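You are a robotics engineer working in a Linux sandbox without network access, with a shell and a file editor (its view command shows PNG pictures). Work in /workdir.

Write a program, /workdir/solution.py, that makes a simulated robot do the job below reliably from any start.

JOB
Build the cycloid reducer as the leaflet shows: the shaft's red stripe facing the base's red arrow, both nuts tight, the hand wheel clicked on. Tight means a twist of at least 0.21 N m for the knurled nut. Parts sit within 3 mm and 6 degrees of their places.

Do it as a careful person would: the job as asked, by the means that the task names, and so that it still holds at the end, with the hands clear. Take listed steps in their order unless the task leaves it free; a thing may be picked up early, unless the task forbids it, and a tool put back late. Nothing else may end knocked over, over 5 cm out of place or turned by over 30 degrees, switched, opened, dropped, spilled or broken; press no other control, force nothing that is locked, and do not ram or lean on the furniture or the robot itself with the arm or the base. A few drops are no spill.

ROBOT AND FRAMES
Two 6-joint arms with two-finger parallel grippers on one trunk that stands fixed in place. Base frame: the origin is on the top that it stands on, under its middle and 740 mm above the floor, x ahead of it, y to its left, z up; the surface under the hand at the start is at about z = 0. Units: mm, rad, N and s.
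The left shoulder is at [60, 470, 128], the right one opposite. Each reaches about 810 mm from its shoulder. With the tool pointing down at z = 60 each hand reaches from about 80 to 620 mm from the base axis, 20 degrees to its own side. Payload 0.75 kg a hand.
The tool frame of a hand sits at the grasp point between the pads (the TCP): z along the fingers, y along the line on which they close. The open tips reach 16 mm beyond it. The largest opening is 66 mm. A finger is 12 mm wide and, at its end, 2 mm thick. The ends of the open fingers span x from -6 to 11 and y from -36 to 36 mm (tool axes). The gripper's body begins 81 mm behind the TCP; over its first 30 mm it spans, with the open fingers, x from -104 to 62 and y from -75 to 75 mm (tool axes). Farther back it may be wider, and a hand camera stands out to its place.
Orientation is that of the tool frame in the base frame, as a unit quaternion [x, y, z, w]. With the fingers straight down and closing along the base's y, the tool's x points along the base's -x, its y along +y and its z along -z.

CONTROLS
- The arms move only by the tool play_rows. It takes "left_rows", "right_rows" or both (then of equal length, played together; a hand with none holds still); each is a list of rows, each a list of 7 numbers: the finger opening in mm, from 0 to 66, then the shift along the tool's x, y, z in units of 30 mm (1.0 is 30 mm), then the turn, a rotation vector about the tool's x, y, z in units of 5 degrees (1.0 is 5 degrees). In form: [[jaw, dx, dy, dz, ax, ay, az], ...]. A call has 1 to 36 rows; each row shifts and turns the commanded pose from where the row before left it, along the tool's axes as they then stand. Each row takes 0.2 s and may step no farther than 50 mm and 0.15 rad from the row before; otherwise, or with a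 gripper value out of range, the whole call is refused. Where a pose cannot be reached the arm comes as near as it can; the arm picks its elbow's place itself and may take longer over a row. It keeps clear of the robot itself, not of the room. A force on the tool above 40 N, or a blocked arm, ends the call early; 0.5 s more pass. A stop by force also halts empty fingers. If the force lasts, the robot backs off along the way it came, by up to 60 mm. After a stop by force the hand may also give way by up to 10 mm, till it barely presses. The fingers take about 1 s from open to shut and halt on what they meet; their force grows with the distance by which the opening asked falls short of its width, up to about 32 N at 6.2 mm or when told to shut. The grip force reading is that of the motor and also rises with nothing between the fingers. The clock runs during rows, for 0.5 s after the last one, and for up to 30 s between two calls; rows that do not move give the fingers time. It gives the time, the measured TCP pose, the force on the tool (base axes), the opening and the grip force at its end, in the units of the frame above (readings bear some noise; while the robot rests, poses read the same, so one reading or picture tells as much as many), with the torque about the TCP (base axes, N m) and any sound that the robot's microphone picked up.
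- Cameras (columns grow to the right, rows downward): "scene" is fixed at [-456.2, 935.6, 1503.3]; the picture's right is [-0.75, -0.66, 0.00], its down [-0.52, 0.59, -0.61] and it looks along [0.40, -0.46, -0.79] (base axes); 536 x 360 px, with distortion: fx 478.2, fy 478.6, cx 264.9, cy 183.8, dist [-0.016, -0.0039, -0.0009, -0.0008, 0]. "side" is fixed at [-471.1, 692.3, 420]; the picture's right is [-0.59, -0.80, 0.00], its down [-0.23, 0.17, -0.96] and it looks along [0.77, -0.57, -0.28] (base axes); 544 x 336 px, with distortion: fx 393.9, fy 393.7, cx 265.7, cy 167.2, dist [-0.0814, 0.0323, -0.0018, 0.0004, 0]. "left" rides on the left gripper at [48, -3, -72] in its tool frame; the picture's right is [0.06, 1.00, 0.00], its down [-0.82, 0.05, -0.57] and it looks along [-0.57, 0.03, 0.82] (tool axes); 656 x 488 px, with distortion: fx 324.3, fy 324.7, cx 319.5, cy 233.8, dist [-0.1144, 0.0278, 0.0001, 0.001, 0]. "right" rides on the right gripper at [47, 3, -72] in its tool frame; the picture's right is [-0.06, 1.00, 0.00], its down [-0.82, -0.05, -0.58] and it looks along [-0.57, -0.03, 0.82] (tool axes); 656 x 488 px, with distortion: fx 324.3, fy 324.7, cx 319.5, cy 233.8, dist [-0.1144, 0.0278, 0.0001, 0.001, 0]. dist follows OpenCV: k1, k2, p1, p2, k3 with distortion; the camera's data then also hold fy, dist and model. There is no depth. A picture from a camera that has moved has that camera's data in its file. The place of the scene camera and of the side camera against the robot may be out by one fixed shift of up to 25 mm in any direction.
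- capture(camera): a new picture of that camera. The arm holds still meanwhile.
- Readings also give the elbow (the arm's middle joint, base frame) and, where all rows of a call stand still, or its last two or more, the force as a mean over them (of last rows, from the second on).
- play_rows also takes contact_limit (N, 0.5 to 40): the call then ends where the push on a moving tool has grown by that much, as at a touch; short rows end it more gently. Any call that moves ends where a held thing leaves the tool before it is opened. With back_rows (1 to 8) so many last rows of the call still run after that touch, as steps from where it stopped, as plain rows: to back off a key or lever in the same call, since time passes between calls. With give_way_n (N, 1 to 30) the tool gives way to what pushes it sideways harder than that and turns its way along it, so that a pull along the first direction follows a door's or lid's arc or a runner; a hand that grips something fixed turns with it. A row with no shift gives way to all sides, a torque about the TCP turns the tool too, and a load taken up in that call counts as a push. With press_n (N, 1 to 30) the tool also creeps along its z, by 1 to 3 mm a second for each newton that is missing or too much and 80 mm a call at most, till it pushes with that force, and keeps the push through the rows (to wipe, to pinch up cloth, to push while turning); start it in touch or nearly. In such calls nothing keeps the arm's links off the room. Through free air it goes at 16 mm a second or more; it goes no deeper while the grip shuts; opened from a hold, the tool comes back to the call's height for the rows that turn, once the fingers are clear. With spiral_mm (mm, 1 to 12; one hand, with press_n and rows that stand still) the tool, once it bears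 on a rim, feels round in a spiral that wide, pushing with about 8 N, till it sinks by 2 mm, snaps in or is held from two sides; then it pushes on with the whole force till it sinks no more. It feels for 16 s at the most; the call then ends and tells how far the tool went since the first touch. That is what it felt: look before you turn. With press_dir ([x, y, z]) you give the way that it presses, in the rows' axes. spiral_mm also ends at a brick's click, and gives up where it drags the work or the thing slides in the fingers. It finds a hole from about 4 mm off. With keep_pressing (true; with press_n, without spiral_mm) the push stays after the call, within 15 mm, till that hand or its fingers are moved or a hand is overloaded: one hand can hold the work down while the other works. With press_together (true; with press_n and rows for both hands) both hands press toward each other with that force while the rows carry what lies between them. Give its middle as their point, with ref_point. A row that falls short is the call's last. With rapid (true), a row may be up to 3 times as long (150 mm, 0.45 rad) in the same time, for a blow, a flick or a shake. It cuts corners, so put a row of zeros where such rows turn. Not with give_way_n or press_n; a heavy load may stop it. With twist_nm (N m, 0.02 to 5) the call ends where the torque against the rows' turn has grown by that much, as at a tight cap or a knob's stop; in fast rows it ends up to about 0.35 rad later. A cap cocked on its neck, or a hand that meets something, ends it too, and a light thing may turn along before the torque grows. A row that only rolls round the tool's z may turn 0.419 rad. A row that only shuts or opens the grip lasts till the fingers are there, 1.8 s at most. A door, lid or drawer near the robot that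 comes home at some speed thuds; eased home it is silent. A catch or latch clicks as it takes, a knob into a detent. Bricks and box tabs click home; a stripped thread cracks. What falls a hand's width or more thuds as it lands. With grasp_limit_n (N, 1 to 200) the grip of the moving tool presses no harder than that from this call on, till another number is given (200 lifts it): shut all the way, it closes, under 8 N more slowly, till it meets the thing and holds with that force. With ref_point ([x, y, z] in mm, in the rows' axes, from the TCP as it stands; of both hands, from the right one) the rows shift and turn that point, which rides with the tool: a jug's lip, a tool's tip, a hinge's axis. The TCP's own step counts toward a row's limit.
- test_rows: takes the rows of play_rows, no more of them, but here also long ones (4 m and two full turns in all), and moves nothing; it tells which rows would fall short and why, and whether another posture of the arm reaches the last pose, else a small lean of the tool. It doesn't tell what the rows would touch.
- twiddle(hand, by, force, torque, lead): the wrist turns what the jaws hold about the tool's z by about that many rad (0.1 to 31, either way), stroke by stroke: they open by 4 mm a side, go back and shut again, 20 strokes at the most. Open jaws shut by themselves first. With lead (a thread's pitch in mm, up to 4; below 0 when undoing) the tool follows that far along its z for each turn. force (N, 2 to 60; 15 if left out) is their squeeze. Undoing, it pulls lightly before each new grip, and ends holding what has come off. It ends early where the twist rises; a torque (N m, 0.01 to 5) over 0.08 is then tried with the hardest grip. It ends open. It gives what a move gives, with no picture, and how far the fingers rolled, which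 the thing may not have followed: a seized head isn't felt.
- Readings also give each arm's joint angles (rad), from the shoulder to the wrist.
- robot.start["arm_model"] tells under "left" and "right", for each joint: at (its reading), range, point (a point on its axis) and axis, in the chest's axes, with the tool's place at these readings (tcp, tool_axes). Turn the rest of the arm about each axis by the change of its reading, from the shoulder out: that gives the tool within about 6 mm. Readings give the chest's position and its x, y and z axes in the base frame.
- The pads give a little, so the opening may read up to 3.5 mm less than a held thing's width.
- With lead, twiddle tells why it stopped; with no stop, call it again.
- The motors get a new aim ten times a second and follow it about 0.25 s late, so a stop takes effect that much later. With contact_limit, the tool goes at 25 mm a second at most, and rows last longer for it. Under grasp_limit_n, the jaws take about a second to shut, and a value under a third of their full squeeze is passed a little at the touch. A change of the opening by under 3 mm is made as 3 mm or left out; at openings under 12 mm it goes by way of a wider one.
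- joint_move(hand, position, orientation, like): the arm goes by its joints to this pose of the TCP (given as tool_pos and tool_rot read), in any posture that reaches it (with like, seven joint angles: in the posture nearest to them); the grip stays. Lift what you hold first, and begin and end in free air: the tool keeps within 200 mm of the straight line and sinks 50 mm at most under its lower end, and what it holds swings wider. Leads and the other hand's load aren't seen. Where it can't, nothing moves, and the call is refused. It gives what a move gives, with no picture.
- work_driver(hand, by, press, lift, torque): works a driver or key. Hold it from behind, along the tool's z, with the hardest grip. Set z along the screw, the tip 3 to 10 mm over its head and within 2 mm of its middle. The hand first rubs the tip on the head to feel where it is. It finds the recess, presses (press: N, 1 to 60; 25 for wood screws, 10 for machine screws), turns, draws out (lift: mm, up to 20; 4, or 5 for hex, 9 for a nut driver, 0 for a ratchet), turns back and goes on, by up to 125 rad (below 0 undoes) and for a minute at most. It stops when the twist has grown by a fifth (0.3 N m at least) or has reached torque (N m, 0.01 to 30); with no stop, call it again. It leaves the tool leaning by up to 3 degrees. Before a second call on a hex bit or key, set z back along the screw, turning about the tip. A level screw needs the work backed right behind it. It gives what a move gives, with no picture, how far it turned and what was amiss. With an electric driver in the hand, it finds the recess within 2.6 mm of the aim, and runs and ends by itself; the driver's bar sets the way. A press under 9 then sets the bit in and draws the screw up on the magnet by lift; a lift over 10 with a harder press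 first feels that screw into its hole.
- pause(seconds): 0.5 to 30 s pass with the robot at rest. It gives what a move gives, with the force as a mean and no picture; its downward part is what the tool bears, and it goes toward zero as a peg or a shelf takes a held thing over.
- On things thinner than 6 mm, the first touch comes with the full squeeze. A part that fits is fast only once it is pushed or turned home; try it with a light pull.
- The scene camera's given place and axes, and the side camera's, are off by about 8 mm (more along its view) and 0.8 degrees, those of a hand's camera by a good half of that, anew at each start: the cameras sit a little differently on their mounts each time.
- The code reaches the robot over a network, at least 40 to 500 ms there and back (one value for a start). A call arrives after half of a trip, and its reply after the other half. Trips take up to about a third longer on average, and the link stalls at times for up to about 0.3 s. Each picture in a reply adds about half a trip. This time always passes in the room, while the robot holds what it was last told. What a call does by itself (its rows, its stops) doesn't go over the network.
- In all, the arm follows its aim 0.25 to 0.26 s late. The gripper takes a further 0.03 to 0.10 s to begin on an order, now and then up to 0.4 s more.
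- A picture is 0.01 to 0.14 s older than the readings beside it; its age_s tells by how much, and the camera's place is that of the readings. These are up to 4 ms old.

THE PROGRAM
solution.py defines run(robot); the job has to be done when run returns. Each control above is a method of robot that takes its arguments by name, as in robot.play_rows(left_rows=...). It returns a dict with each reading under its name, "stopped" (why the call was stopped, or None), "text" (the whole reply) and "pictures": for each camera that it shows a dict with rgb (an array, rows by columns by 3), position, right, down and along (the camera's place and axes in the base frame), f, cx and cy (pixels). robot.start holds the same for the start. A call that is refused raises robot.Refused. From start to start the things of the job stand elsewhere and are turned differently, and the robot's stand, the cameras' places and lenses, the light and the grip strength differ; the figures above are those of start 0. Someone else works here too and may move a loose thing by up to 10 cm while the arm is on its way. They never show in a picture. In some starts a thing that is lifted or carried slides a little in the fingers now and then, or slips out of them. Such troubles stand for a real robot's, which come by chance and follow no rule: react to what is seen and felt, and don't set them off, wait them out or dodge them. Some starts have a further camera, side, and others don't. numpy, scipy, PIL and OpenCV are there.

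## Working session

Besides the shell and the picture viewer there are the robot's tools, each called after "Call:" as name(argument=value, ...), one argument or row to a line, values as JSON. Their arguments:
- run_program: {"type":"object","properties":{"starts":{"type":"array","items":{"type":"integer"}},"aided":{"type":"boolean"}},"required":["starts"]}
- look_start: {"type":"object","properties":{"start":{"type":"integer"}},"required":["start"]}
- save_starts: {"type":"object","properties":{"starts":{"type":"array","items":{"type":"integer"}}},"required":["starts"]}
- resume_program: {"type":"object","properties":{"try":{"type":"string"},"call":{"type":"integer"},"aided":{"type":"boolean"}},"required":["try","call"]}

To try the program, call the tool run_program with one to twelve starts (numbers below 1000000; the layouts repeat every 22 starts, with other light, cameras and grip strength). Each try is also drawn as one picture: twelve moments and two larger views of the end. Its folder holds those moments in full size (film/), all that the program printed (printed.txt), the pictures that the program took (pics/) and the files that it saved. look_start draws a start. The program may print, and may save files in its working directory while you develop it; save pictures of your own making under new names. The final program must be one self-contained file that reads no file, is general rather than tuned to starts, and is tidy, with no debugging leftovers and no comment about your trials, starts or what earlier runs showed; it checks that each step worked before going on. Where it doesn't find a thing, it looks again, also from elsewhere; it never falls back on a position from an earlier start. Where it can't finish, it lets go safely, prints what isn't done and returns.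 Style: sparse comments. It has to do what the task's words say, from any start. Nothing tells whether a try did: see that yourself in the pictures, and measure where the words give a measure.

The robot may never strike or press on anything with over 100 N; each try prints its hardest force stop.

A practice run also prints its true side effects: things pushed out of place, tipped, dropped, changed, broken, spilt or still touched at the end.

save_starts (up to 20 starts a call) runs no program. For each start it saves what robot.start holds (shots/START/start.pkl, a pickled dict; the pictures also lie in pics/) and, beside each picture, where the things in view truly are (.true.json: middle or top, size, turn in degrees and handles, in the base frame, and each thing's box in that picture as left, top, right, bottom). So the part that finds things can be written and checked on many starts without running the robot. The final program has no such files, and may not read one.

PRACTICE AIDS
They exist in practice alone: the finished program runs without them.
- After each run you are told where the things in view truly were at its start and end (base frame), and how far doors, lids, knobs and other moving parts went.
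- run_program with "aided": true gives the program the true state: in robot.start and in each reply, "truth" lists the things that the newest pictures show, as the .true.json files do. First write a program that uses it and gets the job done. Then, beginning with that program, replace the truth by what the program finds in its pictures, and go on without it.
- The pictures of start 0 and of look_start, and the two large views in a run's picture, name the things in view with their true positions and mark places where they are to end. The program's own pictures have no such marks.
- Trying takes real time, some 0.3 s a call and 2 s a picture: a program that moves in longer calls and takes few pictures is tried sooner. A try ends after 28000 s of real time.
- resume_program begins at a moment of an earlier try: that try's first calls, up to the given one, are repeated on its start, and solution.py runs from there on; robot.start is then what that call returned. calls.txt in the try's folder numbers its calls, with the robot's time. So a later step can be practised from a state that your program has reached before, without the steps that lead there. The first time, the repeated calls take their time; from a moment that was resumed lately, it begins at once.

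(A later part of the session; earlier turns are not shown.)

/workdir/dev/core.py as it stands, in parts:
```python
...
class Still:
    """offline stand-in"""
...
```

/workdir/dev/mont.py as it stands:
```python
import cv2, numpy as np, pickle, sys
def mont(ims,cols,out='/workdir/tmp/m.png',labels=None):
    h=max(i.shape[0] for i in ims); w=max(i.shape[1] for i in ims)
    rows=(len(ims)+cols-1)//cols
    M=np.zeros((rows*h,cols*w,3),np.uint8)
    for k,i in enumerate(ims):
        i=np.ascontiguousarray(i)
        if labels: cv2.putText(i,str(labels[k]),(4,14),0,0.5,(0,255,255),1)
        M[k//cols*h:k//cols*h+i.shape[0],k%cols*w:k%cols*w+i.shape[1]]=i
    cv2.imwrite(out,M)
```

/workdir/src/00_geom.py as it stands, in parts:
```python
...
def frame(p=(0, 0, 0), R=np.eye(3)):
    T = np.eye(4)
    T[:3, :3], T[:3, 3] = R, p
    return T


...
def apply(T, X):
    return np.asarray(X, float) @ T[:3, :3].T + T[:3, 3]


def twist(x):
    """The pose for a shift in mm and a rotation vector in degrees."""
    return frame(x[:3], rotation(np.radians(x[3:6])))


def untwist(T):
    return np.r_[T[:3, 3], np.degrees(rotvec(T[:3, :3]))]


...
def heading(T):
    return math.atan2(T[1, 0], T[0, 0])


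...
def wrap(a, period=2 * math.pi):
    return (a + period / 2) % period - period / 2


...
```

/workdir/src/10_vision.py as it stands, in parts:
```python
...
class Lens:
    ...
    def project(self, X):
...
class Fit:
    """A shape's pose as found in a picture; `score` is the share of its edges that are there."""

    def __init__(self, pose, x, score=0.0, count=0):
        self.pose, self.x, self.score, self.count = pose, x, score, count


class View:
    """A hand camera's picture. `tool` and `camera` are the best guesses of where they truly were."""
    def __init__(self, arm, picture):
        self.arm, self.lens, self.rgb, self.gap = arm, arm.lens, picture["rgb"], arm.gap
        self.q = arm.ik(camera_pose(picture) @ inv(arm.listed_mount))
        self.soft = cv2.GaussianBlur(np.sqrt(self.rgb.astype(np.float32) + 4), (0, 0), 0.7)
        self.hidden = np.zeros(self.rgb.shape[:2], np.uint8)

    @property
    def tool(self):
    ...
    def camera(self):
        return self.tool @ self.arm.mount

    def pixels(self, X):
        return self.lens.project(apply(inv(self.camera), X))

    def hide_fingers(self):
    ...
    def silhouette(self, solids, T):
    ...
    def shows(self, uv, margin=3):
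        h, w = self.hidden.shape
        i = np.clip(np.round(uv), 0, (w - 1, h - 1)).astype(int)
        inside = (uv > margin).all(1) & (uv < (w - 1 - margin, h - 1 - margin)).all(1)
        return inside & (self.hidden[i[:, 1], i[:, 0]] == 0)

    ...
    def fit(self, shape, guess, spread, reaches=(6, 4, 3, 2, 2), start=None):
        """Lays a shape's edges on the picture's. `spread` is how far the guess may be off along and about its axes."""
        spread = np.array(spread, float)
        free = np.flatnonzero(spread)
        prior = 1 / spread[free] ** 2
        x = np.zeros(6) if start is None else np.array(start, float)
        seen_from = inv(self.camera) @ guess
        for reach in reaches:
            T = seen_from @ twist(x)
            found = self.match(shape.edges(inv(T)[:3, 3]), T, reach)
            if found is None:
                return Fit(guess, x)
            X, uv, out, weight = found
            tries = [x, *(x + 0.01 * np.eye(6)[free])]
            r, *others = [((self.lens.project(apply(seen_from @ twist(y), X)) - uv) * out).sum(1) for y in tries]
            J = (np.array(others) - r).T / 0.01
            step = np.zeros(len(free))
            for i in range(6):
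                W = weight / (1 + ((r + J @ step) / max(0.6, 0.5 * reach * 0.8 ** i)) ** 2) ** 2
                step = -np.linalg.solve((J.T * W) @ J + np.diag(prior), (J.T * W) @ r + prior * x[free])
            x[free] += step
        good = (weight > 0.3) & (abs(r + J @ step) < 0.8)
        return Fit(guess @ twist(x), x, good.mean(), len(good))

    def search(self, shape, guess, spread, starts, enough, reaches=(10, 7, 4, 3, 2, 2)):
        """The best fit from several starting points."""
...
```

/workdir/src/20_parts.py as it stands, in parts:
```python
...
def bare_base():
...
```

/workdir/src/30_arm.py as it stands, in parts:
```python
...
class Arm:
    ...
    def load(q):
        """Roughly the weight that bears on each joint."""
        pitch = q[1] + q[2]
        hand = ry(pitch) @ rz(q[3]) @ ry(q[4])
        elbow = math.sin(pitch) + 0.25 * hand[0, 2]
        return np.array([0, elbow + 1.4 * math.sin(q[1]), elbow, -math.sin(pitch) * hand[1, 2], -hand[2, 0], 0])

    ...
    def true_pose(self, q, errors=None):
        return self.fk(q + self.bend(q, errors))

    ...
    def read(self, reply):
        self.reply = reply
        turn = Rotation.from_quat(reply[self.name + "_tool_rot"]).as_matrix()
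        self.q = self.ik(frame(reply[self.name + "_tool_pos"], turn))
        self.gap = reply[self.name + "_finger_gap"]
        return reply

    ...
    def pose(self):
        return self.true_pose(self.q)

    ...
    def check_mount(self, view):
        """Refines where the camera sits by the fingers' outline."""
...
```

Call:
run_program(
  starts=[22,23,25,26,27,31,32,36,39,42],
  aided=true,
)

```text
start 22: the program ran to its end; ended at 60 s after 25 calls; force stops 0; side effects: none; picture: runs/009_start22/film.png
truly, at the start (base frame, mm): reducer base middle [245.0, 75.0, 44.0], turned -87.0 degrees; ball bearing middle [317.0, 386.0, 9.0], turned 80.0 degrees; cam shaft middle [56.0, 114.0, 44.0], turned -124.0 degrees; brass roller middle [139.0, -97.0, 9.0], turned 129.0 degrees; brass roller middle [316.0, -300.0, 9.0], turned 64.0 degrees; brass roller middle [378.0, 63.0, 9.0], turned 167.0 degrees; brass roller middle [368.0, 4.0, 9.0], turned 36.0 degrees; brass roller middle [396.0, -192.0, 9.0], turned -10.0 degrees; brass roller middle [300.0, -362.0, 9.0], turned 3.0 degrees; brass roller middle [258.0, -61.0, 9.0], turned -60.0 degrees; brass roller middle [75.0, -175.0, 9.0], turned -21.0 degrees; cam bush middle [125.0, 282.0, 12.0], turned -38.0 degrees; lobed disc middle [319.0, 482.0, 12.0], turned -30.0 degrees; spacer tube middle [82.0, 200.0, 24.0], turned -163.0 degrees; spacer tube middle [401.0, 583.0, 24.0], turned 25.0 degrees; bridge bar middle [340.0, -160.0, 17.0], turned -90.0 degrees
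truly, at the end (base frame, mm): reducer base middle [245.0, 75.0, 44.0], turned -87.0 degrees; ball bearing middle [317.0, 386.0, 9.0], turned 80.0 degrees; cam shaft middle [56.0, 114.0, 44.0], turned -124.0 degrees; brass roller middle [139.0, -97.0, 9.0], turned 129.0 degrees; brass roller middle [316.0, -300.0, 9.0], turned 64.0 degrees; brass roller middle [378.0, 63.0, 9.0], turned 167.0 degrees; brass roller middle [368.0, 4.0, 9.0], turned 36.0 degrees; brass roller middle [396.0, -192.0, 9.0], turned -10.0 degrees; brass roller middle [300.0, -362.0, 9.0], turned 3.0 degrees; brass roller middle [258.0, -61.0, 9.0], turned -60.0 degrees; brass roller middle [75.0, -175.0, 9.0], turned -21.0 degrees; cam bush middle [125.0, 282.0, 12.0], turned -38.0 degrees; lobed disc middle [319.0, 482.0, 12.0], turned -30.0 degrees; spacer tube middle [82.0, 200.0, 24.0], turned -163.0 degrees; spacer tube middle [401.0, 583.0, 24.0], turned 25.0 degrees; bridge bar middle [340.0, -160.0, 17.0], turned -90.0 degrees

start 23: the program ran to its end; ended at 62 s after 25 calls; force stops 0; side effects: none; picture: runs/009_start23/film.png
truly, at the start (base frame, mm): reducer base middle [354.0, -163.0, 44.0], turned -176.0 degrees; ball bearing middle [199.0, -38.0, 9.0], turned 109.0 degrees; cam shaft middle [147.0, 33.0, 44.0], turned 1.0 degrees; brass roller middle [484.0, -353.0, 9.0], turned -132.0 degrees; brass roller middle [429.0, -307.0, 9.0], turned 102.0 degrees; brass roller middle [74.0, -194.0, 9.0], turned 99.0 degrees; brass roller middle [176.0, -631.0, 9.0], turned -54.0 degrees; brass roller middle [191.0, -361.0, 9.0], turned 102.0 degrees; brass roller middle [134.0, -260.0, 9.0], turned -76.0 degrees; brass roller middle [279.0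, -573.0, 9.0], turned -4.0 degrees; brass roller middle [237.0, -371.0, 9.0], turned 21.0 degrees; cam bush middle [146.0, 324.0, 12.0], turned -69.0 degrees; lobed disc middle [373.0, 175.0, 12.0], turned 144.0 degrees; spacer tube middle [250.0, 238.0, 24.0], turned -118.0 degrees; spacer tube middle [162.0, 233.0, 24.0], turned -69.0 degrees; bridge bar middle [340.0, -360.0, 17.0], turned -90.0 degrees
truly, at the end (base frame, mm): reducer base middle [354.0, -163.0, 44.0], turned -176.0 degrees; ball bearing middle [199.0, -38.0, 9.0], turned 109.0 degrees; cam shaft middle [147.0, 33.0, 44.0], turned 1.0 degrees; brass roller middle [484.0, -353.0, 9.0], turned -132.0 degrees; brass roller middle [429.0, -307.0, 9.0], turned 102.0 degrees; brass roller middle [74.0, -194.0, 9.0], turned 99.0 degrees; brass roller middle [176.0, -631.0, 9.0], turned -54.0 degrees; brass roller middle [191.0, -361.0, 9.0], turned 102.0 degrees; brass roller middle [134.0, -260.0, 9.0], turned -76.0 degrees; brass roller middle [279.0, -573.0, 9.0], turned -4.0 degrees; brass roller middle [237.0, -371.0, 9.0], turned 21.0 degrees; cam bush middle [146.0, 324.0, 12.0], turned -69.0 degrees; lobed disc middle [373.0, 175.0, 12.0], turned 144.0 degrees; spacer tube middle [250.0, 238.0, 24.0], turned -118.0 degrees; spacer tube middle [162.0, 233.0, 24.0], turned -69.0 degrees; bridge bar middle [340.0, -360.0, 17.0], turned -90.0 degrees

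start 25: the program ran to its end; ended at 59 s after 25 calls; force stops 0; side effects: none; picture: runs/009_start25/film.png
truly, at the start (base frame, mm): reducer base middle [253.0, 28.0, 44.0], turned 18.0 degrees; ball bearing middle [80.0, 316.0, 9.0], turned -43.0 degrees; cam shaft middle [135.0, 175.0, 44.0], turned -113.0 degrees; brass roller middle [357.0, -322.0, 9.0], turned -82.0 degrees; brass roller middle [105.0, -207.0, 9.0], turned 35.0 degrees; brass roller middle [51.0, -256.0, 9.0], turned 22.0 degrees; brass roller middle [190.0, -444.0, 9.0], turned -139.0 degrees; brass roller middle [223.0, -379.0, 9.0], turned -170.0 degrees; brass roller middle [193.0, -114.0, 9.0], turned -90.0 degrees; brass roller middle [228.0, -254.0, 9.0], turned 145.0 degrees; brass roller middle [343.0, -142.0, 9.0], turned 100.0 degrees; cam bush middle [-9.0, 90.0, 12.0], turned -46.0 degrees; lobed disc middle [390.0, 254.0, 12.0], turned -100.0 degrees; spacer tube middle [107.0, -108.0, 24.0], turned -27.0 degrees; spacer tube middle [290.0, 309.0, 24.0], turned 54.0 degrees; bridge bar middle [290.0, -210.0, 17.0], turned -90.0 degrees
truly, at the end (base frame, mm): reducer base middle [253.0, 28.0, 44.0], turned 18.0 degrees; ball bearing middle [80.0, 316.0, 9.0], turned -43.0 degrees; cam shaft middle [135.0, 175.0, 44.0], turned -113.0 degrees; brass roller middle [357.0, -322.0, 9.0], turned -82.0 degrees; brass roller middle [105.0, -207.0, 9.0], turned 35.0 degrees; brass roller middle [51.0, -256.0, 9.0], turned 22.0 degrees; brass roller middle [190.0, -444.0, 9.0], turned -139.0 degrees; brass roller middle [223.0, -379.0, 9.0], turned -170.0 degrees; brass roller middle [193.0, -114.0, 9.0], turned -90.0 degrees; brass roller middle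 [228.0, -254.0, 9.0], turned 145.0 degrees; brass roller middle [343.0, -142.0, 9.0], turned 100.0 degrees; cam bush middle [-9.0, 90.0, 12.0], turned -46.0 degrees; lobed disc middle [390.0, 254.0, 12.0], turned -100.0 degrees; spacer tube middle [107.0, -108.0, 24.0], turned -27.0 degrees; spacer tube middle [290.0, 309.0, 24.0], turned 54.0 degrees; bridge bar middle [290.0, -210.0, 17.0], turned -90.0 degrees

start 26: the program ran to its end; ended at 59 s after 25 calls; force stops 0; side effects: none; picture: runs/009_start26/film.png
truly, at the start (base frame, mm): reducer base middle [250.0, -145.0, 44.0], turned 180.0 degrees; ball bearing middle [398.0, -46.0, 9.0], turned -139.0 degrees; cam shaft middle [440.0, 145.0, 44.0], turned 169.0 degrees; brass roller middle [393.0, -231.0, 9.0], turned -164.0 degrees; brass roller middle [498.0, -436.0, 9.0], turned 6.0 degrees; brass roller middle [104.0, -169.0, 9.0], turned 52.0 degrees; brass roller middle [230.0, -303.0, 9.0], turned -168.0 degrees; brass roller middle [342.0, -14.0, 9.0], turned -75.0 degrees; brass roller middle [175.0, -363.0, 9.0], turned -118.0 degrees; brass roller middle [112.0, -229.0, 9.0], turned -77.0 degrees; brass roller middle [267.0, -350.0, 9.0], turned 29.0 degrees; cam bush middle [393.0, -100.0, 12.0], turned -12.0 degrees; lobed disc middle [39.0, 231.0, 12.0], turned 74.0 degrees; spacer tube middle [284.0, 261.0, 24.0], turned 7.0 degrees; spacer tube middle [274.0, 103.0, 24.0], turned 134.0 degrees; bridge bar middle [340.0, -360.0, 17.0], turned -90.0 degrees
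truly, at the end (base frame, mm): reducer base middle [250.0, -145.0, 44.0], turned 180.0 degrees; ball bearing middle [398.0, -46.0, 9.0], turned -139.0 degrees; cam shaft middle [440.0, 145.0, 44.0], turned 169.0 degrees; brass roller middle [393.0, -231.0, 9.0], turned -164.0 degrees; brass roller middle [498.0, -436.0, 9.0], turned 6.0 degrees; brass roller middle [104.0, -169.0, 9.0], turned 52.0 degrees; brass roller middle [230.0, -303.0, 9.0], turned -168.0 degrees; brass roller middle [342.0, -14.0, 9.0], turned -75.0 degrees; brass roller middle [175.0, -363.0, 9.0], turned -118.0 degrees; brass roller middle [112.0, -229.0, 9.0], turned -77.0 degrees; brass roller middle [267.0, -350.0, 9.0], turned 29.0 degrees; cam bush middle [393.0, -100.0, 12.0], turned -12.0 degrees; lobed disc middle [39.0, 231.0, 12.0], turned 74.0 degrees; spacer tube middle [284.0, 261.0, 24.0], turned 7.0 degrees; spacer tube middle [274.0, 103.0, 24.0], turned 134.0 degrees; bridge bar middle [340.0, -360.0, 17.0], turned -90.0 degrees

start 27: the program ran to its end; ended at 63 s after 25 calls; force stops 0; side effects: none; picture: runs/009_start27/film.png
truly, at the start (base frame, mm): reducer base middle [232.0, -76.0, 44.0], turned 95.0 degrees; ball bearing middle [62.0, 299.0, 9.0], turned -86.0 degrees; cam shaft middle [372.0, 168.0, 44.0], turned -73.0 degrees; brass roller middle [390.0, -224.0, 9.0], turned 174.0 degrees; brass roller middle [281.0, 124.0, 9.0], turned 165.0 degrees; brass roller middle [192.0, -223.0, 9.0], turned -65.0 degrees; brass roller middle [273.0, -383.0, 9.0], turned 149.0 degrees; brass roller middle [419.0, -110.0, 9.0], turned 83.0 degrees; brass roller middle [154.0, -326.0, 9.0], turned -67.0 degrees; brass roller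 middle [188.0, -415.0, 9.0], turned 51.0 degrees; brass roller middle [273.0, -279.0, 9.0], turned -158.0 degrees; cam bush middle [254.0, 65.0, 12.0], turned -178.0 degrees; lobed disc middle [80.0, 174.0, 12.0], turned -156.0 degrees; spacer tube middle [398.0, -75.0, 24.0], turned -4.0 degrees; spacer tube middle [447.0, 413.0, 24.0], turned -179.0 degrees; bridge bar middle [340.0, -310.0, 17.0], turned -90.0 degrees
truly, at the end (base frame, mm): reducer base middle [232.0, -76.0, 44.0], turned 95.0 degrees; ball bearing middle [62.0, 299.0, 9.0], turned -86.0 degrees; cam shaft middle [372.0, 168.0, 44.0], turned -73.0 degrees; brass roller middle [390.0, -224.0, 9.0], turned 174.0 degrees; brass roller middle [281.0, 124.0, 9.0], turned 165.0 degrees; brass roller middle [192.0, -223.0, 9.0], turned -65.0 degrees; brass roller middle [273.0, -383.0, 9.0], turned 149.0 degrees; brass roller middle [419.0, -110.0, 9.0], turned 83.0 degrees; brass roller middle [154.0, -326.0, 9.0], turned -67.0 degrees; brass roller middle [188.0, -415.0, 9.0], turned 51.0 degrees; brass roller middle [273.0, -279.0, 9.0], turned -158.0 degrees; cam bush middle [254.0, 65.0, 12.0], turned -178.0 degrees; lobed disc middle [80.0, 174.0, 12.0], turned -156.0 degrees; spacer tube middle [398.0, -75.0, 24.0], turned -4.0 degrees; spacer tube middle [447.0, 413.0, 24.0], turned -179.0 degrees; bridge bar middle [340.0, -310.0, 17.0], turned -90.0 degrees

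start 31: the program ran to its end; ended at 58 s after 25 calls; force stops 0; side effects: none; picture: runs/009_start31/film.png
truly, at the start (base frame, mm): reducer base middle [270.0, 97.0, 44.0], turned -94.0 degrees; ball bearing middle [68.0, 319.0, 9.0], turned -166.0 degrees; cam shaft middle [300.0, 312.0, 44.0], turned -71.0 degrees; brass roller middle [167.0, 174.0, 9.0], turned 4.0 degrees; brass roller middle [259.0, -105.0, 9.0], turned 144.0 degrees; brass roller middle [103.0, -1.0, 9.0], turned 149.0 degrees; brass roller middle [426.0, 52.0, 9.0], turned 162.0 degrees; brass roller middle [79.0, -354.0, 9.0], turned -173.0 degrees; brass roller middle [68.0, -139.0, 9.0], turned 172.0 degrees; brass roller middle [153.0, -260.0, 9.0], turned 77.0 degrees; brass roller middle [132.0, -208.0, 9.0], turned -108.0 degrees; cam bush middle [152.0, -69.0, 12.0], turned 166.0 degrees; lobed disc middle [410.0, 446.0, 12.0], turned -179.0 degrees; spacer tube middle [123.0, 235.0, 24.0], turned 49.0 degrees; spacer tube middle [205.0, 342.0, 24.0], turned -156.0 degrees; bridge bar middle [340.0, -160.0, 17.0], turned -90.0 degrees
truly, at the end (base frame, mm): reducer base middle [270.0, 97.0, 44.0], turned -94.0 degrees; ball bearing middle [68.0, 319.0, 9.0], turned -166.0 degrees; cam shaft middle [300.0, 312.0, 44.0], turned -71.0 degrees; brass roller middle [167.0, 174.0, 9.0], turned 4.0 degrees; brass roller middle [259.0, -105.0, 9.0], turned 144.0 degrees; brass roller middle [103.0, -1.0, 9.0], turned 149.0 degrees; brass roller middle [426.0, 52.0, 9.0], turned 162.0 degrees; brass roller middle [79.0, -354.0, 9.0], turned -173.0 degrees; brass roller middle [68.0, -139.0, 9.0], turned 172.0 degrees; brass roller middle [153.0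, -260.0, 9.0], turned 77.0 degrees; brass roller middle [132.0, -208.0, 9.0], turned -108.0 degrees; cam bush middle [152.0, -69.0, 12.0], turned 166.0 degrees; lobed disc middle [410.0, 446.0, 12.0], turned -179.0 degrees; spacer tube middle [123.0, 235.0, 24.0], turned 49.0 degrees; spacer tube middle [205.0, 342.0, 24.0], turned -156.0 degrees; bridge bar middle [340.0, -160.0, 17.0], turned -90.0 degrees

start 32: the program ran to its end; ended at 62 s after 25 calls; force stops 0; side effects: none; picture: runs/009_start32/film.png
truly, at the start (base frame, mm): reducer base middle [290.0, 86.0, 44.0], turned -80.0 degrees; ball bearing middle [157.0, 300.0, 9.0], turned 122.0 degrees; cam shaft middle [267.0, 283.0, 44.0], turned 2.0 degrees; brass roller middle [434.0, 78.0, 9.0], turned 100.0 degrees; brass roller middle [141.0, -268.0, 9.0], turned 112.0 degrees; brass roller middle [67.0, 26.0, 9.0], turned 130.0 degrees; brass roller middle [287.0, -371.0, 9.0], turned -46.0 degrees; brass roller middle [133.0, 91.0, 9.0], turned 39.0 degrees; brass roller middle [74.0, -260.0, 9.0], turned -144.0 degrees; brass roller middle [173.0, 39.0, 9.0], turned -103.0 degrees; brass roller middle [423.0, -94.0, 9.0], turned 149.0 degrees; cam bush middle [293.0, 451.0, 12.0], turned -22.0 degrees; lobed disc middle [517.0, 288.0, 12.0], turned -42.0 degrees; spacer tube middle [68.0, 327.0, 24.0], turned 171.0 degrees; spacer tube middle [297.0, 509.0, 24.0], turned -126.0 degrees; bridge bar middle [340.0, -160.0, 17.0], turned -90.0 degrees
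truly, at the end (base frame, mm): reducer base middle [290.0, 86.0, 44.0], turned -80.0 degrees; ball bearing middle [157.0, 300.0, 9.0], turned 122.0 degrees; cam shaft middle [267.0, 283.0, 44.0], turned 2.0 degrees; brass roller middle [434.0, 78.0, 9.0], turned 100.0 degrees; brass roller middle [141.0, -268.0, 9.0], turned 112.0 degrees; brass roller middle [67.0, 26.0, 9.0], turned 130.0 degrees; brass roller middle [287.0, -371.0, 9.0], turned -46.0 degrees; brass roller middle [133.0, 91.0, 9.0], turned 39.0 degrees; brass roller middle [74.0, -260.0, 9.0], turned -144.0 degrees; brass roller middle [173.0, 39.0, 9.0], turned -103.0 degrees; brass roller middle [423.0, -94.0, 9.0], turned 149.0 degrees; cam bush middle [293.0, 451.0, 12.0], turned -22.0 degrees; lobed disc middle [517.0, 288.0, 12.0], turned -42.0 degrees; spacer tube middle [68.0, 327.0, 24.0], turned 171.0 degrees; spacer tube middle [297.0, 509.0, 24.0], turned -126.0 degrees; bridge bar middle [340.0, -160.0, 17.0], turned -90.0 degrees

start 36: the program ran to its end; ended at 65 s after 25 calls; force stops 0; side effects: none; picture: runs/009_start36/film.png
truly, at the start (base frame, mm): reducer base middle [190.0, 116.0, 44.0], turned -123.0 degrees; ball bearing middle [452.0, 93.0, 9.0], turned -64.0 degrees; cam shaft middle [-8.0, 330.0, 44.0], turned -105.0 degrees; brass roller middle [71.0, -61.0, 9.0], turned 75.0 degrees; brass roller middle [137.0, -305.0, 9.0], turned -124.0 degrees; brass roller middle [416.0, -301.0, 9.0], turned 122.0 degrees; brass roller middle [260.0, -98.0, 9.0], turned 140.0 degrees; brass roller middle [175.0, -346.0, 9.0], turned -54.0 degrees; brass roller middle [128.0, -235.0, 9.0], turned 0.0 degrees; brass roller middle [170.0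, -133.0, 9.0], turned -12.0 degrees; brass roller middle [377.0, 41.0, 9.0], turned 42.0 degrees; cam bush middle [110.0, 335.0, 12.0], turned 124.0 degrees; lobed disc middle [254.0, 574.0, 12.0], turned -36.0 degrees; spacer tube middle [280.0, 295.0, 24.0], turned 82.0 degrees; spacer tube middle [45.0, 203.0, 24.0], turned -82.0 degrees; bridge bar middle [340.0, -160.0, 17.0], turned -90.0 degrees
truly, at the end (base frame, mm): reducer base middle [190.0, 116.0, 44.0], turned -123.0 degrees; ball bearing middle [452.0, 93.0, 9.0], turned -64.0 degrees; cam shaft middle [-8.0, 330.0, 44.0], turned -105.0 degrees; brass roller middle [71.0, -61.0, 9.0], turned 75.0 degrees; brass roller middle [137.0, -305.0, 9.0], turned -124.0 degrees; brass roller middle [416.0, -301.0, 9.0], turned 122.0 degrees; brass roller middle [260.0, -98.0, 9.0], turned 140.0 degrees; brass roller middle [175.0, -346.0, 9.0], turned -54.0 degrees; brass roller middle [128.0, -235.0, 9.0], turned 0.0 degrees; brass roller middle [170.0, -133.0, 9.0], turned -12.0 degrees; brass roller middle [377.0, 41.0, 9.0], turned 42.0 degrees; cam bush middle [110.0, 335.0, 12.0], turned 124.0 degrees; lobed disc middle [254.0, 574.0, 12.0], turned -36.0 degrees; spacer tube middle [280.0, 295.0, 24.0], turned 82.0 degrees; spacer tube middle [45.0, 203.0, 24.0], turned -82.0 degrees; bridge bar middle [340.0, -160.0, 17.0], turned -90.0 degrees

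start 39: the program ran to its end; ended at 58 s after 25 calls; force stops 0; side effects: none; picture: runs/009_start39/film.png
truly, at the start (base frame, mm): reducer base middle [283.0, -124.0, 44.0], turned -95.0 degrees; ball bearing middle [143.0, 24.0, 9.0], turned -121.0 degrees; cam shaft middle [424.0, 265.0, 44.0], turned 114.0 degrees; brass roller middle [86.0, -13.0, 9.0], turned -178.0 degrees; brass roller middle [385.0, -256.0, 9.0], turned -120.0 degrees; brass roller middle [405.0, -133.0, 9.0], turned -41.0 degrees; brass roller middle [409.0, -206.0, 9.0], turned 66.0 degrees; brass roller middle [116.0, -278.0, 9.0], turned 0.0 degrees; brass roller middle [262.0, -502.0, 9.0], turned 69.0 degrees; brass roller middle [59.0, -346.0, 9.0], turned 130.0 degrees; brass roller middle [270.0, -465.0, 9.0], turned -148.0 degrees; cam bush middle [512.0, 159.0, 12.0], turned 10.0 degrees; lobed disc middle [309.0, 176.0, 12.0], turned -146.0 degrees; spacer tube middle [144.0, 163.0, 24.0], turned 61.0 degrees; spacer tube middle [98.0, 102.0, 24.0], turned -96.0 degrees; bridge bar middle [340.0, -360.0, 17.0], turned -90.0 degrees
truly, at the end (base frame, mm): reducer base middle [283.0, -124.0, 44.0], turned -95.0 degrees; ball bearing middle [143.0, 24.0, 9.0], turned -121.0 degrees; cam shaft middle [424.0, 265.0, 44.0], turned 114.0 degrees; brass roller middle [86.0, -13.0, 9.0], turned -178.0 degrees; brass roller middle [385.0, -256.0, 9.0], turned -120.0 degrees; brass roller middle [405.0, -133.0, 9.0], turned -41.0 degrees; brass roller middle [409.0, -206.0, 9.0], turned 66.0 degrees; brass roller middle [116.0, -278.0, 9.0], turned 0.0 degrees; brass roller middle [262.0, -502.0, 9.0], turned 69.0 degrees; brass roller middle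 [59.0, -346.0, 9.0], turned 130.0 degrees; brass roller middle [270.0, -465.0, 9.0], turned -148.0 degrees; cam bush middle [512.0, 159.0, 12.0], turned 10.0 degrees; lobed disc middle [309.0, 176.0, 12.0], turned -146.0 degrees; spacer tube middle [144.0, 163.0, 24.0], turned 61.0 degrees; spacer tube middle [98.0, 102.0, 24.0], turned -96.0 degrees; bridge bar middle [340.0, -360.0, 17.0], turned -90.0 degrees

start 42: the program ran to its end; ended at 58 s after 25 calls; force stops 0; side effects: none; picture: runs/009_start42/film.png
truly, at the start (base frame, mm): reducer base middle [278.0, -92.0, 44.0], turned -95.0 degrees; ball bearing middle [451.0, -96.0, 9.0], turned 31.0 degrees; cam shaft middle [409.0, -35.0, 44.0], turned 84.0 degrees; brass roller middle [440.0, -381.0, 9.0], turned 148.0 degrees; brass roller middle [131.0, -91.0, 9.0], turned -27.0 degrees; brass roller middle [395.0, -112.0, 9.0], turned 82.0 degrees; brass roller middle [256.0, -471.0, 9.0], turned -37.0 degrees; brass roller middle [175.0, -478.0, 9.0], turned 34.0 degrees; brass roller middle [266.0, -405.0, 9.0], turned 73.0 degrees; brass roller middle [61.0, -124.0, 9.0], turned -118.0 degrees; brass roller middle [383.0, -441.0, 9.0], turned 129.0 degrees; cam bush middle [441.0, 27.0, 12.0], turned -14.0 degrees; lobed disc middle [324.0, 415.0, 12.0], turned -161.0 degrees; spacer tube middle [163.0, -28.0, 24.0], turned -102.0 degrees; spacer tube middle [450.0, 95.0, 24.0], turned -166.0 degrees; bridge bar middle [340.0, -360.0, 17.0], turned -90.0 degrees
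truly, at the end (base frame, mm): reducer base middle [278.0, -92.0, 44.0], turned -95.0 degrees; ball bearing middle [451.0, -96.0, 9.0], turned 31.0 degrees; cam shaft middle [409.0, -35.0, 44.0], turned 84.0 degrees; brass roller middle [440.0, -381.0, 9.0], turned 148.0 degrees; brass roller middle [131.0, -91.0, 9.0], turned -27.0 degrees; brass roller middle [395.0, -112.0, 9.0], turned 82.0 degrees; brass roller middle [256.0, -471.0, 9.0], turned -37.0 degrees; brass roller middle [175.0, -478.0, 9.0], turned 34.0 degrees; brass roller middle [266.0, -405.0, 9.0], turned 73.0 degrees; brass roller middle [61.0, -124.0, 9.0], turned -118.0 degrees; brass roller middle [383.0, -441.0, 9.0], turned 129.0 degrees; cam bush middle [441.0, 27.0, 12.0], turned -14.0 degrees; lobed disc middle [324.0, 415.0, 12.0], turned -161.0 degrees; spacer tube middle [163.0, -28.0, 24.0], turned -102.0 degrees; spacer tube middle [450.0, 95.0, 24.0], turned -166.0 degrees; bridge bar middle [340.0, -360.0, 17.0], turned -90.0 degrees
```

```bash
cd /workdir; cat > tmp/g.py <<'EOF'
exec(open('/workdir/dev/core.py').read())
d=pickle.load(open('runs/009_start32/log.pkl','rb'))
P=[l['r']['pictures'][l['kw']['camera']]['rgb'][:,:,::-1] for l in d['log'] if l['name']=='capture']
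mont([cv2.resize(p,None,fx=.6,fy=.6,interpolation=cv2.INTER_AREA) for p in P],5)
EOF
python3 tmp/g.py
```

```text
(no output)
```

View /workdir/tmp/m.png

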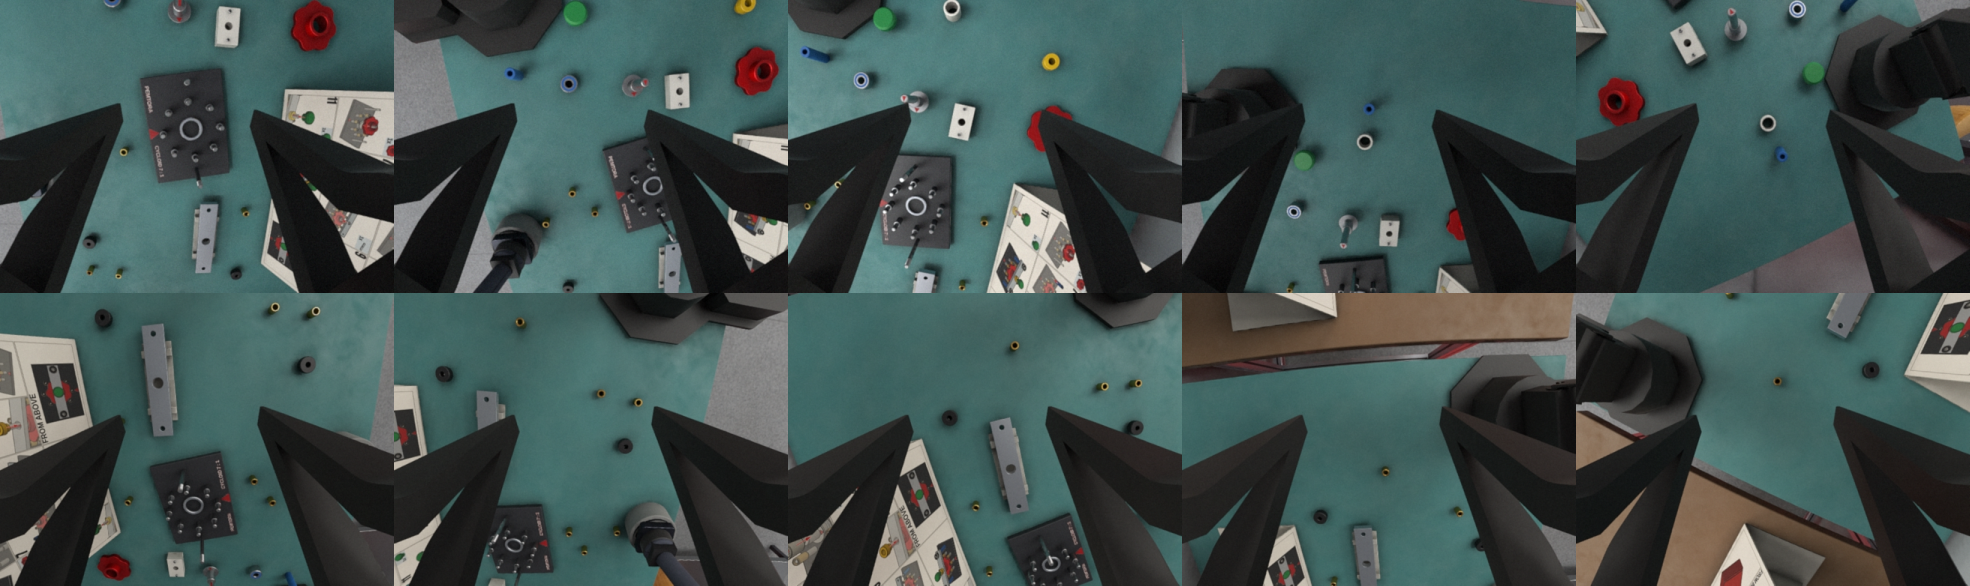

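```bash
cd /workdir; cat > src/40_find.py <<'EOF'

# ---------------------------------------------------------------- finding things

ON_TABLE = (6, 6, 0, 0, 0, 0)


def tints(view):
    """Per pixel, against the table's own colour: log green/red, log blue/green and log brightness."""
    if view.tints is None:
        r, g, b = np.moveaxis(2 * np.log(view.soft), 2, 0)
        tint = np.dstack([g - r, b - g, g])
        some = tint[::4, ::4][view.hidden[::4, ::4] == 0]
        teal = some[(some[:, 0] > 0.22) & (abs(some[:, 1]) < 0.3)]
        view.tints = tint - np.median(teal if len(teal) > 200 else some, axis=0)
    return view.tints


def foreign(view):
    """From -1 on the bare table to 1 on anything else."""
    tint = tints(view)
    return np.clip((np.hypot(tint[..., 0], tint[..., 1]) - 0.25) / 0.1, -1, 1).astype(np.float32)


def plan_view(view, values, z, step=4):
    """A picture's values laid out on the level z, 0 where it shows nothing; and the places of the cells."""
    eye = view.camera[:3, 3]
    offsets = np.arange(-500, 501, step)
    grid = np.dstack([*np.meshgrid(eye[0] + offsets, eye[1] + offsets), np.full((len(offsets),) * 2, z)])
    X = apply(inv(view.camera), grid.reshape(-1, 3))
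    uv = view.lens.project(X)
    shown = (view.shows(uv) & (X[:, 2] > 0.5 * norm(X[:, :2], axis=1))).reshape(grid.shape[:2])
    laid = cv2.remap(values, uv.reshape(*shown.shape, 2).astype(np.float32), None, cv2.INTER_LINEAR)
    return laid * shown, grid


def find_rectangle(view, length, width, z):
    """Where something of this size stands out best from the table around it: pose and merit up to 2."""
    laid, grid = plan_view(view, foreign(view), z)
    x, y = np.meshgrid(*[np.arange(-160, 161, 4)] * 2)
    best = (0, None)
    for yaw in np.radians(np.arange(0, 180, 5)):
        out = np.maximum(abs(x * math.cos(yaw) + y * math.sin(yaw)) - length / 2,
                         abs(y * math.cos(yaw) - x * math.sin(yaw)) - width / 2)
        inside, band = out < -2, (out > 6) & (out < 26)
        kernel = (inside / inside.sum() - band / band.sum()).astype(np.float32)
        merit = cv2.filter2D(laid, -1, kernel, borderType=cv2.BORDER_CONSTANT)
        i = np.unravel_index(merit.argmax(), merit.shape)
        if merit[i] > best[0]:
            best = (merit[i], frame((*grid[i][:2], 0), rz(yaw)))
    return best[1], best[0]


def nearby(step):
    return [(x * step, y * step, 0, 0, 0, 0) for x, y in sorted(itertools.product((0, -1, 1), repeat=2), key=norm)]


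def find_base(view, shape):
    """The base's fit in a picture, from no knowledge of its place; None if it isn't there."""
    middle, merit = find_rectangle(view, 200, 144, 10)
    if merit < 0.9:
        return None
    fits = []
    for turn in (0, math.pi):
        guess = middle @ frame(R=rz(turn)) @ frame((0, 6, 0))
        rough = view.search(shape, guess, (10, 10, 10, 2, 2, 4), nearby(6), 0.75)
        fits.append(view.fit(shape, rough.pose, (10, 10, 20, 5, 5, 4), (4, 3, 2, 2)))
    fit = max(fits, key=lambda f: f.score)
    return fit if fit.score > 0.6 and fit.count > 200 else None


def calibrate(arms, sightings):
    """Fits the arms' reading errors so that all sightings (view, base in the camera's frame) agree on a level base."""
    spread = np.radians([0.5, 0.6, 0.6, 2, 2.5, 2.5, 0.2, 0.2, 0.6, 0.6])
    first = sightings[0][0].camera @ sightings[0][1]

    def unpack(x):
        return ({arm: x[3 + 10 * i:13 + 10 * i] * spread for i, arm in enumerate(arms)},
                frame((first[0, 3] + x[0], first[1, 3] + x[1], 0), rz(heading(first) + x[2] / 50)))

    def misses(x):
        errors, base = unpack(x)
        out = []
        for view, seen in sightings:
            where = view.arm.true_pose(view.q, errors[view.arm]) @ view.arm.mount @ seen
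            out.append(untwist(inv(base) @ where) / (0.5, 0.5, 0.7, 0.2, 0.2, 0.15) / max(1, norm(seen[:3, 3]) / 250))
        return np.concatenate([*out, x[3:]])

    result = least_squares(misses, np.zeros(3 + 10 * len(arms)), loss="soft_l1", f_scale=2)
    errors, base = unpack(result.x)
    for arm in arms:
        arm.errors = errors[arm]
    return base

EOF
python3 - <<'EOF'
s=open('/workdir/src/10_vision.py').read()
s=s.replace("        self.hidden = np.zeros(self.rgb.shape[:2], np.uint8)\n","        self.hidden = np.zeros(self.rgb.shape[:2], np.uint8)\n        self.tints = None\n")
open('/workdir/src/10_vision.py','w').write(s)
EOF
cat >> dev/core.py <<'EOF'
def replay(path):
    """arms and views of a recorded run"""
    d=pickle.load(open(path+'/log.pkl','rb')); A={h:Arm(Still(d['start']),h) for h in('left','right')}; V=[]
    for l in d['log']:
        if l['name']=='capture':
            h=l['kw']['camera']; v=View(A[h],l['r']['pictures'][h]); v.tag=l['tag']; V.append(v)
        elif 'left_tool_pos' in l['r']:
            for a in A.values(): a.read(l['r'])
    return d,A,V
EOF
cat > tmp/g.py <<'EOF'
exec(open('/workdir/dev/core.py').read())
shape=bare_base(); keep={}
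for p in sorted(glob.glob('runs/009_*')):
    d,A,V=replay(p); b=d['start']['truth'][0]; B0=frame([*b['centre'][:2],0],rz(np.radians(b['yaw'])))@frame([0,6,0])
    S=[]; out=[]; t=time.time()
    for v in V:
        v.arm.check_mount(v); v.hide_fingers(); m=find_rectangle(v,200,144,10)[1]; f=find_base(v,shape)
        out.append(f'{m:.1f}'+(f'/{f.score:.2f}/{np.degrees(wrap(heading(f.pose)-heading(B0))):.0f}' if f else ''))
        if f: S.append((v,inv(v.camera)@f.pose))
    t1=time.time(); B=calibrate(list(A.values()),S)
    print(p[-2:],*out,f't {t1-t:.1f} {time.time()-t1:.1f}'); print('   ',untwist(inv(B0)@B)[[0,1,5]],'res',np.array([untwist(inv(B)@v.camera@s) for v,s in S]).std(0),np.degrees(A['left'].errors[:6]),np.degrees(A['right'].errors[:6]))
    keep[p]=(B,{h:(a.errors,a.mount) for h,a in A.items()})
pickle.dump(keep,open('tmp/cal9.pkl','wb'))
EOF
python3 tmp/g.py
```

```text
22 1.9/0.92/-3 1.6/0.92/-4 1.0 1.2 1.1 2.0/0.85/-0 1.7/0.81/-0 1.2/0.82/-0 1.0 0.9 t 5.7 0.1
    [ 3.5  -0.31 -0.06] res [0.34 0.64 1.09 0.15 0.14 0.05] [ 0.65 -0.01  0.2  -2.98 -0.51 -3.64] [ 0.25 -0.08 -0.13 -0.12  0.86 -0.22]
23 1.8/0.85/-0 1.0 1.0 1.0 0.8 1.8/0.93/-1 1.1 1.6/0.97/-1 1.4/0.97/-2 1.0 t 4.3 0.2
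    [-0.04  6.14 -0.73] res [0.22 0.18 0.5  0.18 0.36 0.07] [ 0.87  0.25  0.06 -4.41 -0.59 -0.02] [ 0.76  0.27  0.11 -3.04  0.74 -0.81]
25 1.9/0.86/1 1.5/0.95/1 1.6/0.83/0 0.9 1.0 1.7/0.93/-1 1.6/0.86/-1 1.1/0.86/-1 1.2 1.3 t 4.9 0.2
    [-4.24  1.28  0.71] res [0.18 0.51 0.96 0.12 0.24 0.06] [ 0.55 -0.05  0.3   0.32  2.56  1.18] [ 0.51 -0.14  0.35  1.33 -1.68 -0.43]
26 1.8/0.91/-2 1.7/0.84/-2 1.0 0.9 1.0 1.8/0.80/1 1.5/0.98/1 1.0 1.6/0.95/1 1.1 t 4.3 0.1
    [-1.    1.47 -0.69] res [0.47 0.41 0.44 0.05 0.15 0.03] [-0.5   0.33  0.03  0.48 -2.1  -2.47] [-0.1   0.28  0.15 -0.37  0.26  1.27]
27 1.9/0.80/4 1.9/0.80/4 1.0/0.70/4 1.1 0.9 1.7/0.87/2 1.8/0.91/2 1.1 0.9 1.1 t 4.8 0.2
    [-3.34  3.74 -1.1 ] res [2.54 2.15 2.58 0.21 0.42 0.07] [-0.3   0.38 -0.53  1.41 -0.56  5.12] [-1.01  0.22 -0.17  0.74  2.81  1.95]
31 2.0/0.86/-0 1.4/0.87/-0 1.1/0.87/-0 1.2/0.87/-0 1.0 2.0/0.93/0 1.8/0.88/0 1.5 1.1 1.0 t 5.0 0.2
    [ 5.98  4.33 -0.51] res [0.81 0.91 2.64 0.45 0.44 0.17] [-0.09 -0.02  0.25 -3.69 -2.69 -1.23] [-0.71 -0.1   0.25 -0.27  1.3  -0.11]
32 2.0/0.90/-0 1.2/0.92/-0 1.6/0.91/-0 0.9 1.1 2.0/0.90/-0 1.5/0.83/0 1.3/0.86/-0 1.1 1.0 t 4.2 0.2
    [ 0.71 -6.83 -0.11] res [0.3  0.44 0.51 0.29 0.15 0.13] [-0.19  0.1   0.6   0.18  0.82 -0.1 ] [-0.56  0.02  0.11  1.67  0.78 -0.4 ]
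36 1.7/0.84/-2 1.8/0.88/-2 1.0 1.5/0.81/-2 1.0 1.6/0.94/1 1.5/0.87/1 1.0 1.0 1.0 t 5.5 0.2
    [ 3.35  1.51 -0.19] res [0.58 0.15 0.37 0.11 0.25 0.05] [ 0.73 -0.19  0.26 -3.43 -0.44 -2.12] [ 0.43  0.21  0.14 -2.    0.13  1.42]
39 1.9/0.89/-2 1.6/0.88/-1 1.0 0.8 0.9 2.0/0.90/2 1.4/0.94/2 1.3/0.95/2 1.1/0.88/1 1.0 t 4.4 0.3
    [1.66 2.73 0.47] res [0.41 0.31 1.65 0.37 0.8  0.23] [-0.87  0.88  0.09  3.31 -0.72 -2.93] [ 0.51  0.2   0.16 -0.93 -0.87  2.17]
42 2.0/0.87/-3 1.7/0.81/-4 1.1/0.78/-4 0.9 0.9 2.0/0.90/-2 1.5/0.95/-2 1.6/0.94/-2 0.9 1.0 t 4.6 0.2
    [ 1.87  4.37 -0.03] res [0.62 0.75 1.98 0.16 0.12 0.09] [ 1.59  0.35 -0.13 -2.32  0.55 -2.37] [ 1.41  0.4   0.26 -3.08 -2.69 -0.62]
```

```bash
cd /workdir; python3 - <<'EOF'
s=open('/workdir/src/10_vision.py').read()
s=s.replace('''    def __init__(self, pose, x, score=0.0, count=0):
        self.pose, self.x, self.score, self.count = pose, x, score, count
''','''    def __init__(self, pose, x, score=0.0, count=0, information=None):
        self.pose, self.x, self.score, self.count, self.information = pose, x, score, count, information
''')
s=s.replace("return Fit(guess @ twist(x), x, good.mean(), len(good))","return Fit(guess @ twist(x), x, good.mean(), len(good), (J.T * W) @ J)")
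open('/workdir/src/10_vision.py','w').write(s)
s=open('/workdir/src/40_find.py').read()
a=s.index("def calibrate")
s=s[:a]+'''class Sighting:
    """The base as one picture shows it, in the camera's frame."""

    def __init__(self, view, fit):
        self.arm, self.q, self.seen = view.arm, view.q, inv(view.camera) @ fit.pose
        doubt = np.linalg.inv(fit.information + 1e-4 * np.eye(6)) + np.diag([0.3, 0.3, 0.3, 0.1, 0.1, 0.1]) ** 2
        self.weight = np.linalg.cholesky(np.linalg.inv(doubt)).T

    def base(self, errors=None):
        return self.arm.true_pose(self.q, errors) @ self.arm.mount @ self.seen


def calibrate(arms, sightings):
    """Fits the arms' reading errors so that all sightings agree on one level base; returns its pose."""
    spread = np.radians([0.5, 0.6, 0.6, 2, 2.5, 2.5, 0.2, 0.2, 0.6, 0.6])
    first = sightings[0].base()

    def unpack(x):
        return ({arm: x[3 + 10 * i:13 + 10 * i] * spread for i, arm in enumerate(arms)},
                frame((first[0, 3] + x[0], first[1, 3] + x[1], 0), rz(heading(first) + x[2] / 50)))

    def misses(x):
        errors, base = unpack(x)
        return np.concatenate([x[3:], *(s.weight @ untwist(inv(base) @ s.base(errors[s.arm])) for s in sightings)])

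    errors, base = unpack(least_squares(misses, np.zeros(3 + 10 * len(arms)), loss="soft_l1", f_scale=2).x)
    for arm in arms:
        arm.errors = errors[arm]
    return base

'''
open('/workdir/src/40_find.py','w').write(s)
EOF
cat > tmp/g.py <<'EOF'
exec(open('/workdir/dev/core.py').read())
shape=bare_base(); keep={}; C={}; Z=[]
KN={k.name:k for k in KINDS}
for p in sorted(glob.glob('runs/009_*')):
    d,A,V=replay(p); S=[]
    for v in V:
        v.arm.check_mount(v); v.hide_fingers(); f=find_base(v,shape)
        if f: S.append(Sighting(v,f))
    B=calibrate(list(A.values()),S)
    print(p[-2:],'chi',np.array([norm(s.weight@untwist(inv(B)@s.base())) for s in S]).round(1))
    keep[p]=(B,{h:(a.errors,a.mount) for h,a in A.items()})
    for t in d['start']['truth'][1:]:
        k=KN[t['name'].split()[-1]]; G=frame([*t['centre'][:2],t['foot_top_z'][0]],rz(np.radians(t['yaw'])))
        for v in V:
            uv=v.pixels(G[None,:3,3]+[0,0,k.height/2]); D=G[:3,3]-v.camera[:3,3]
            if not v.shows(uv,25)[0] or norm(D)>520 or D@v.camera[:3,2]<200: continue
            f=v.search(k.shape,G,(6,6,0,0,0,20 if k.symmetry else 0),nearby(5),0.9,(6,4,3,2,2))
            m=cv2.erode(v.silhouette(k.shape.solids,f.pose),np.ones((3,3),np.uint8))&(1-v.hidden)
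            if m.sum()>20: C.setdefault(k.name,[]).append((f.score,norm(f.x[:2]),*np.percentile(tints(v)[m>0],[20,50,80],axis=0).T.ravel()))
pickle.dump(keep,open('tmp/cal9.pkl','wb'))
for k,c in C.items():
    c=np.array(c); print(f'{k:8s}',len(c),'score',np.percentile(c[:,0],[5,50]),'off',np.percentile(c[:,1],[50,95]).round(1),'u',np.median(c[:,2:5],0),'v',np.median(c[:,5:8],0),'L',np.median(c[:,8:],0),'sd',c[:,[3,6,9]].std(0))
EOF
python3 tmp/g.py
```

```text
22 chi [1.5 1.3 1.4 2.8 1.2]
23 chi [1.  2.  1.4 1.5]
25 chi [1.4 1.6 2.2 1.  1.4 2.2]
26 chi [0.9 1.9 0.8 0.8 0.8]
27 chi [3.1 4.1 5.3 1.3 0.3]
31 chi [2.4 7.2 1.8 4.4 1.2 0.7]
32 chi [2.3 1.2 1.8 1.  1.3 2.1]
36 chi [1.6 2.  2.1 1.4 1.3]
39 chi [1.9 2.  1.1 2.4 1.3 5.7]
42 chi [0.9 2.5 2.5 2.4 2.2 2.2]
bearing  29 score [0.53 0.75] off [4.6 7.9] u [-0.32 -0.2  -0.01] v [0.02 0.12 0.32] L [-0.59 -0.1   0.02] sd [0.07 0.05 0.13]
shaft    33 score [0.44 0.55] off [4.  9.8] u [-0.42 -0.38 -0.19] v [0.01 0.02 0.04] L [-0.45 -0.22 -0.02] sd [0.04 0.01 0.1 ]
roller   256 score [0.65 0.86] off [3.8 8.2] u [-0.61 -0.51 -0.25] v [-0.76 -0.53 -0.39] L [-0.98 -0.55 -0.19] sd [0.06 0.07 0.1 ]
bush     28 score [0.86 0.94] off [3.4 6.5] u [-0.44 -0.42 -0.33] v [-0.05 -0.03 -0.02] L [-0.71 -0.14  0.38] sd [0.02 0.   0.21]
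disc     31 score [0.34 0.53] off [ 4.8 10.3] u [-2.22 -2.12 -1.98] v [0.08 0.12 0.15] L [-1.97 -1.52 -1.4 ] sd [0.08 0.02 0.2 ]
tube     60 score [0.64 0.91] off [4.4 8.9] u [0.09 0.3  0.41] v [0.37 0.45 0.49] L [-0.81 -0.52 -0.19] sd [0.09 0.03 0.22]
bar      38 score [0.69 0.91] off [4.4 7.6] u [-0.4  -0.39 -0.39] v [0.05 0.06 0.06] L [0.04 0.09 0.15] sd [0.01 0.01 0.15]
```

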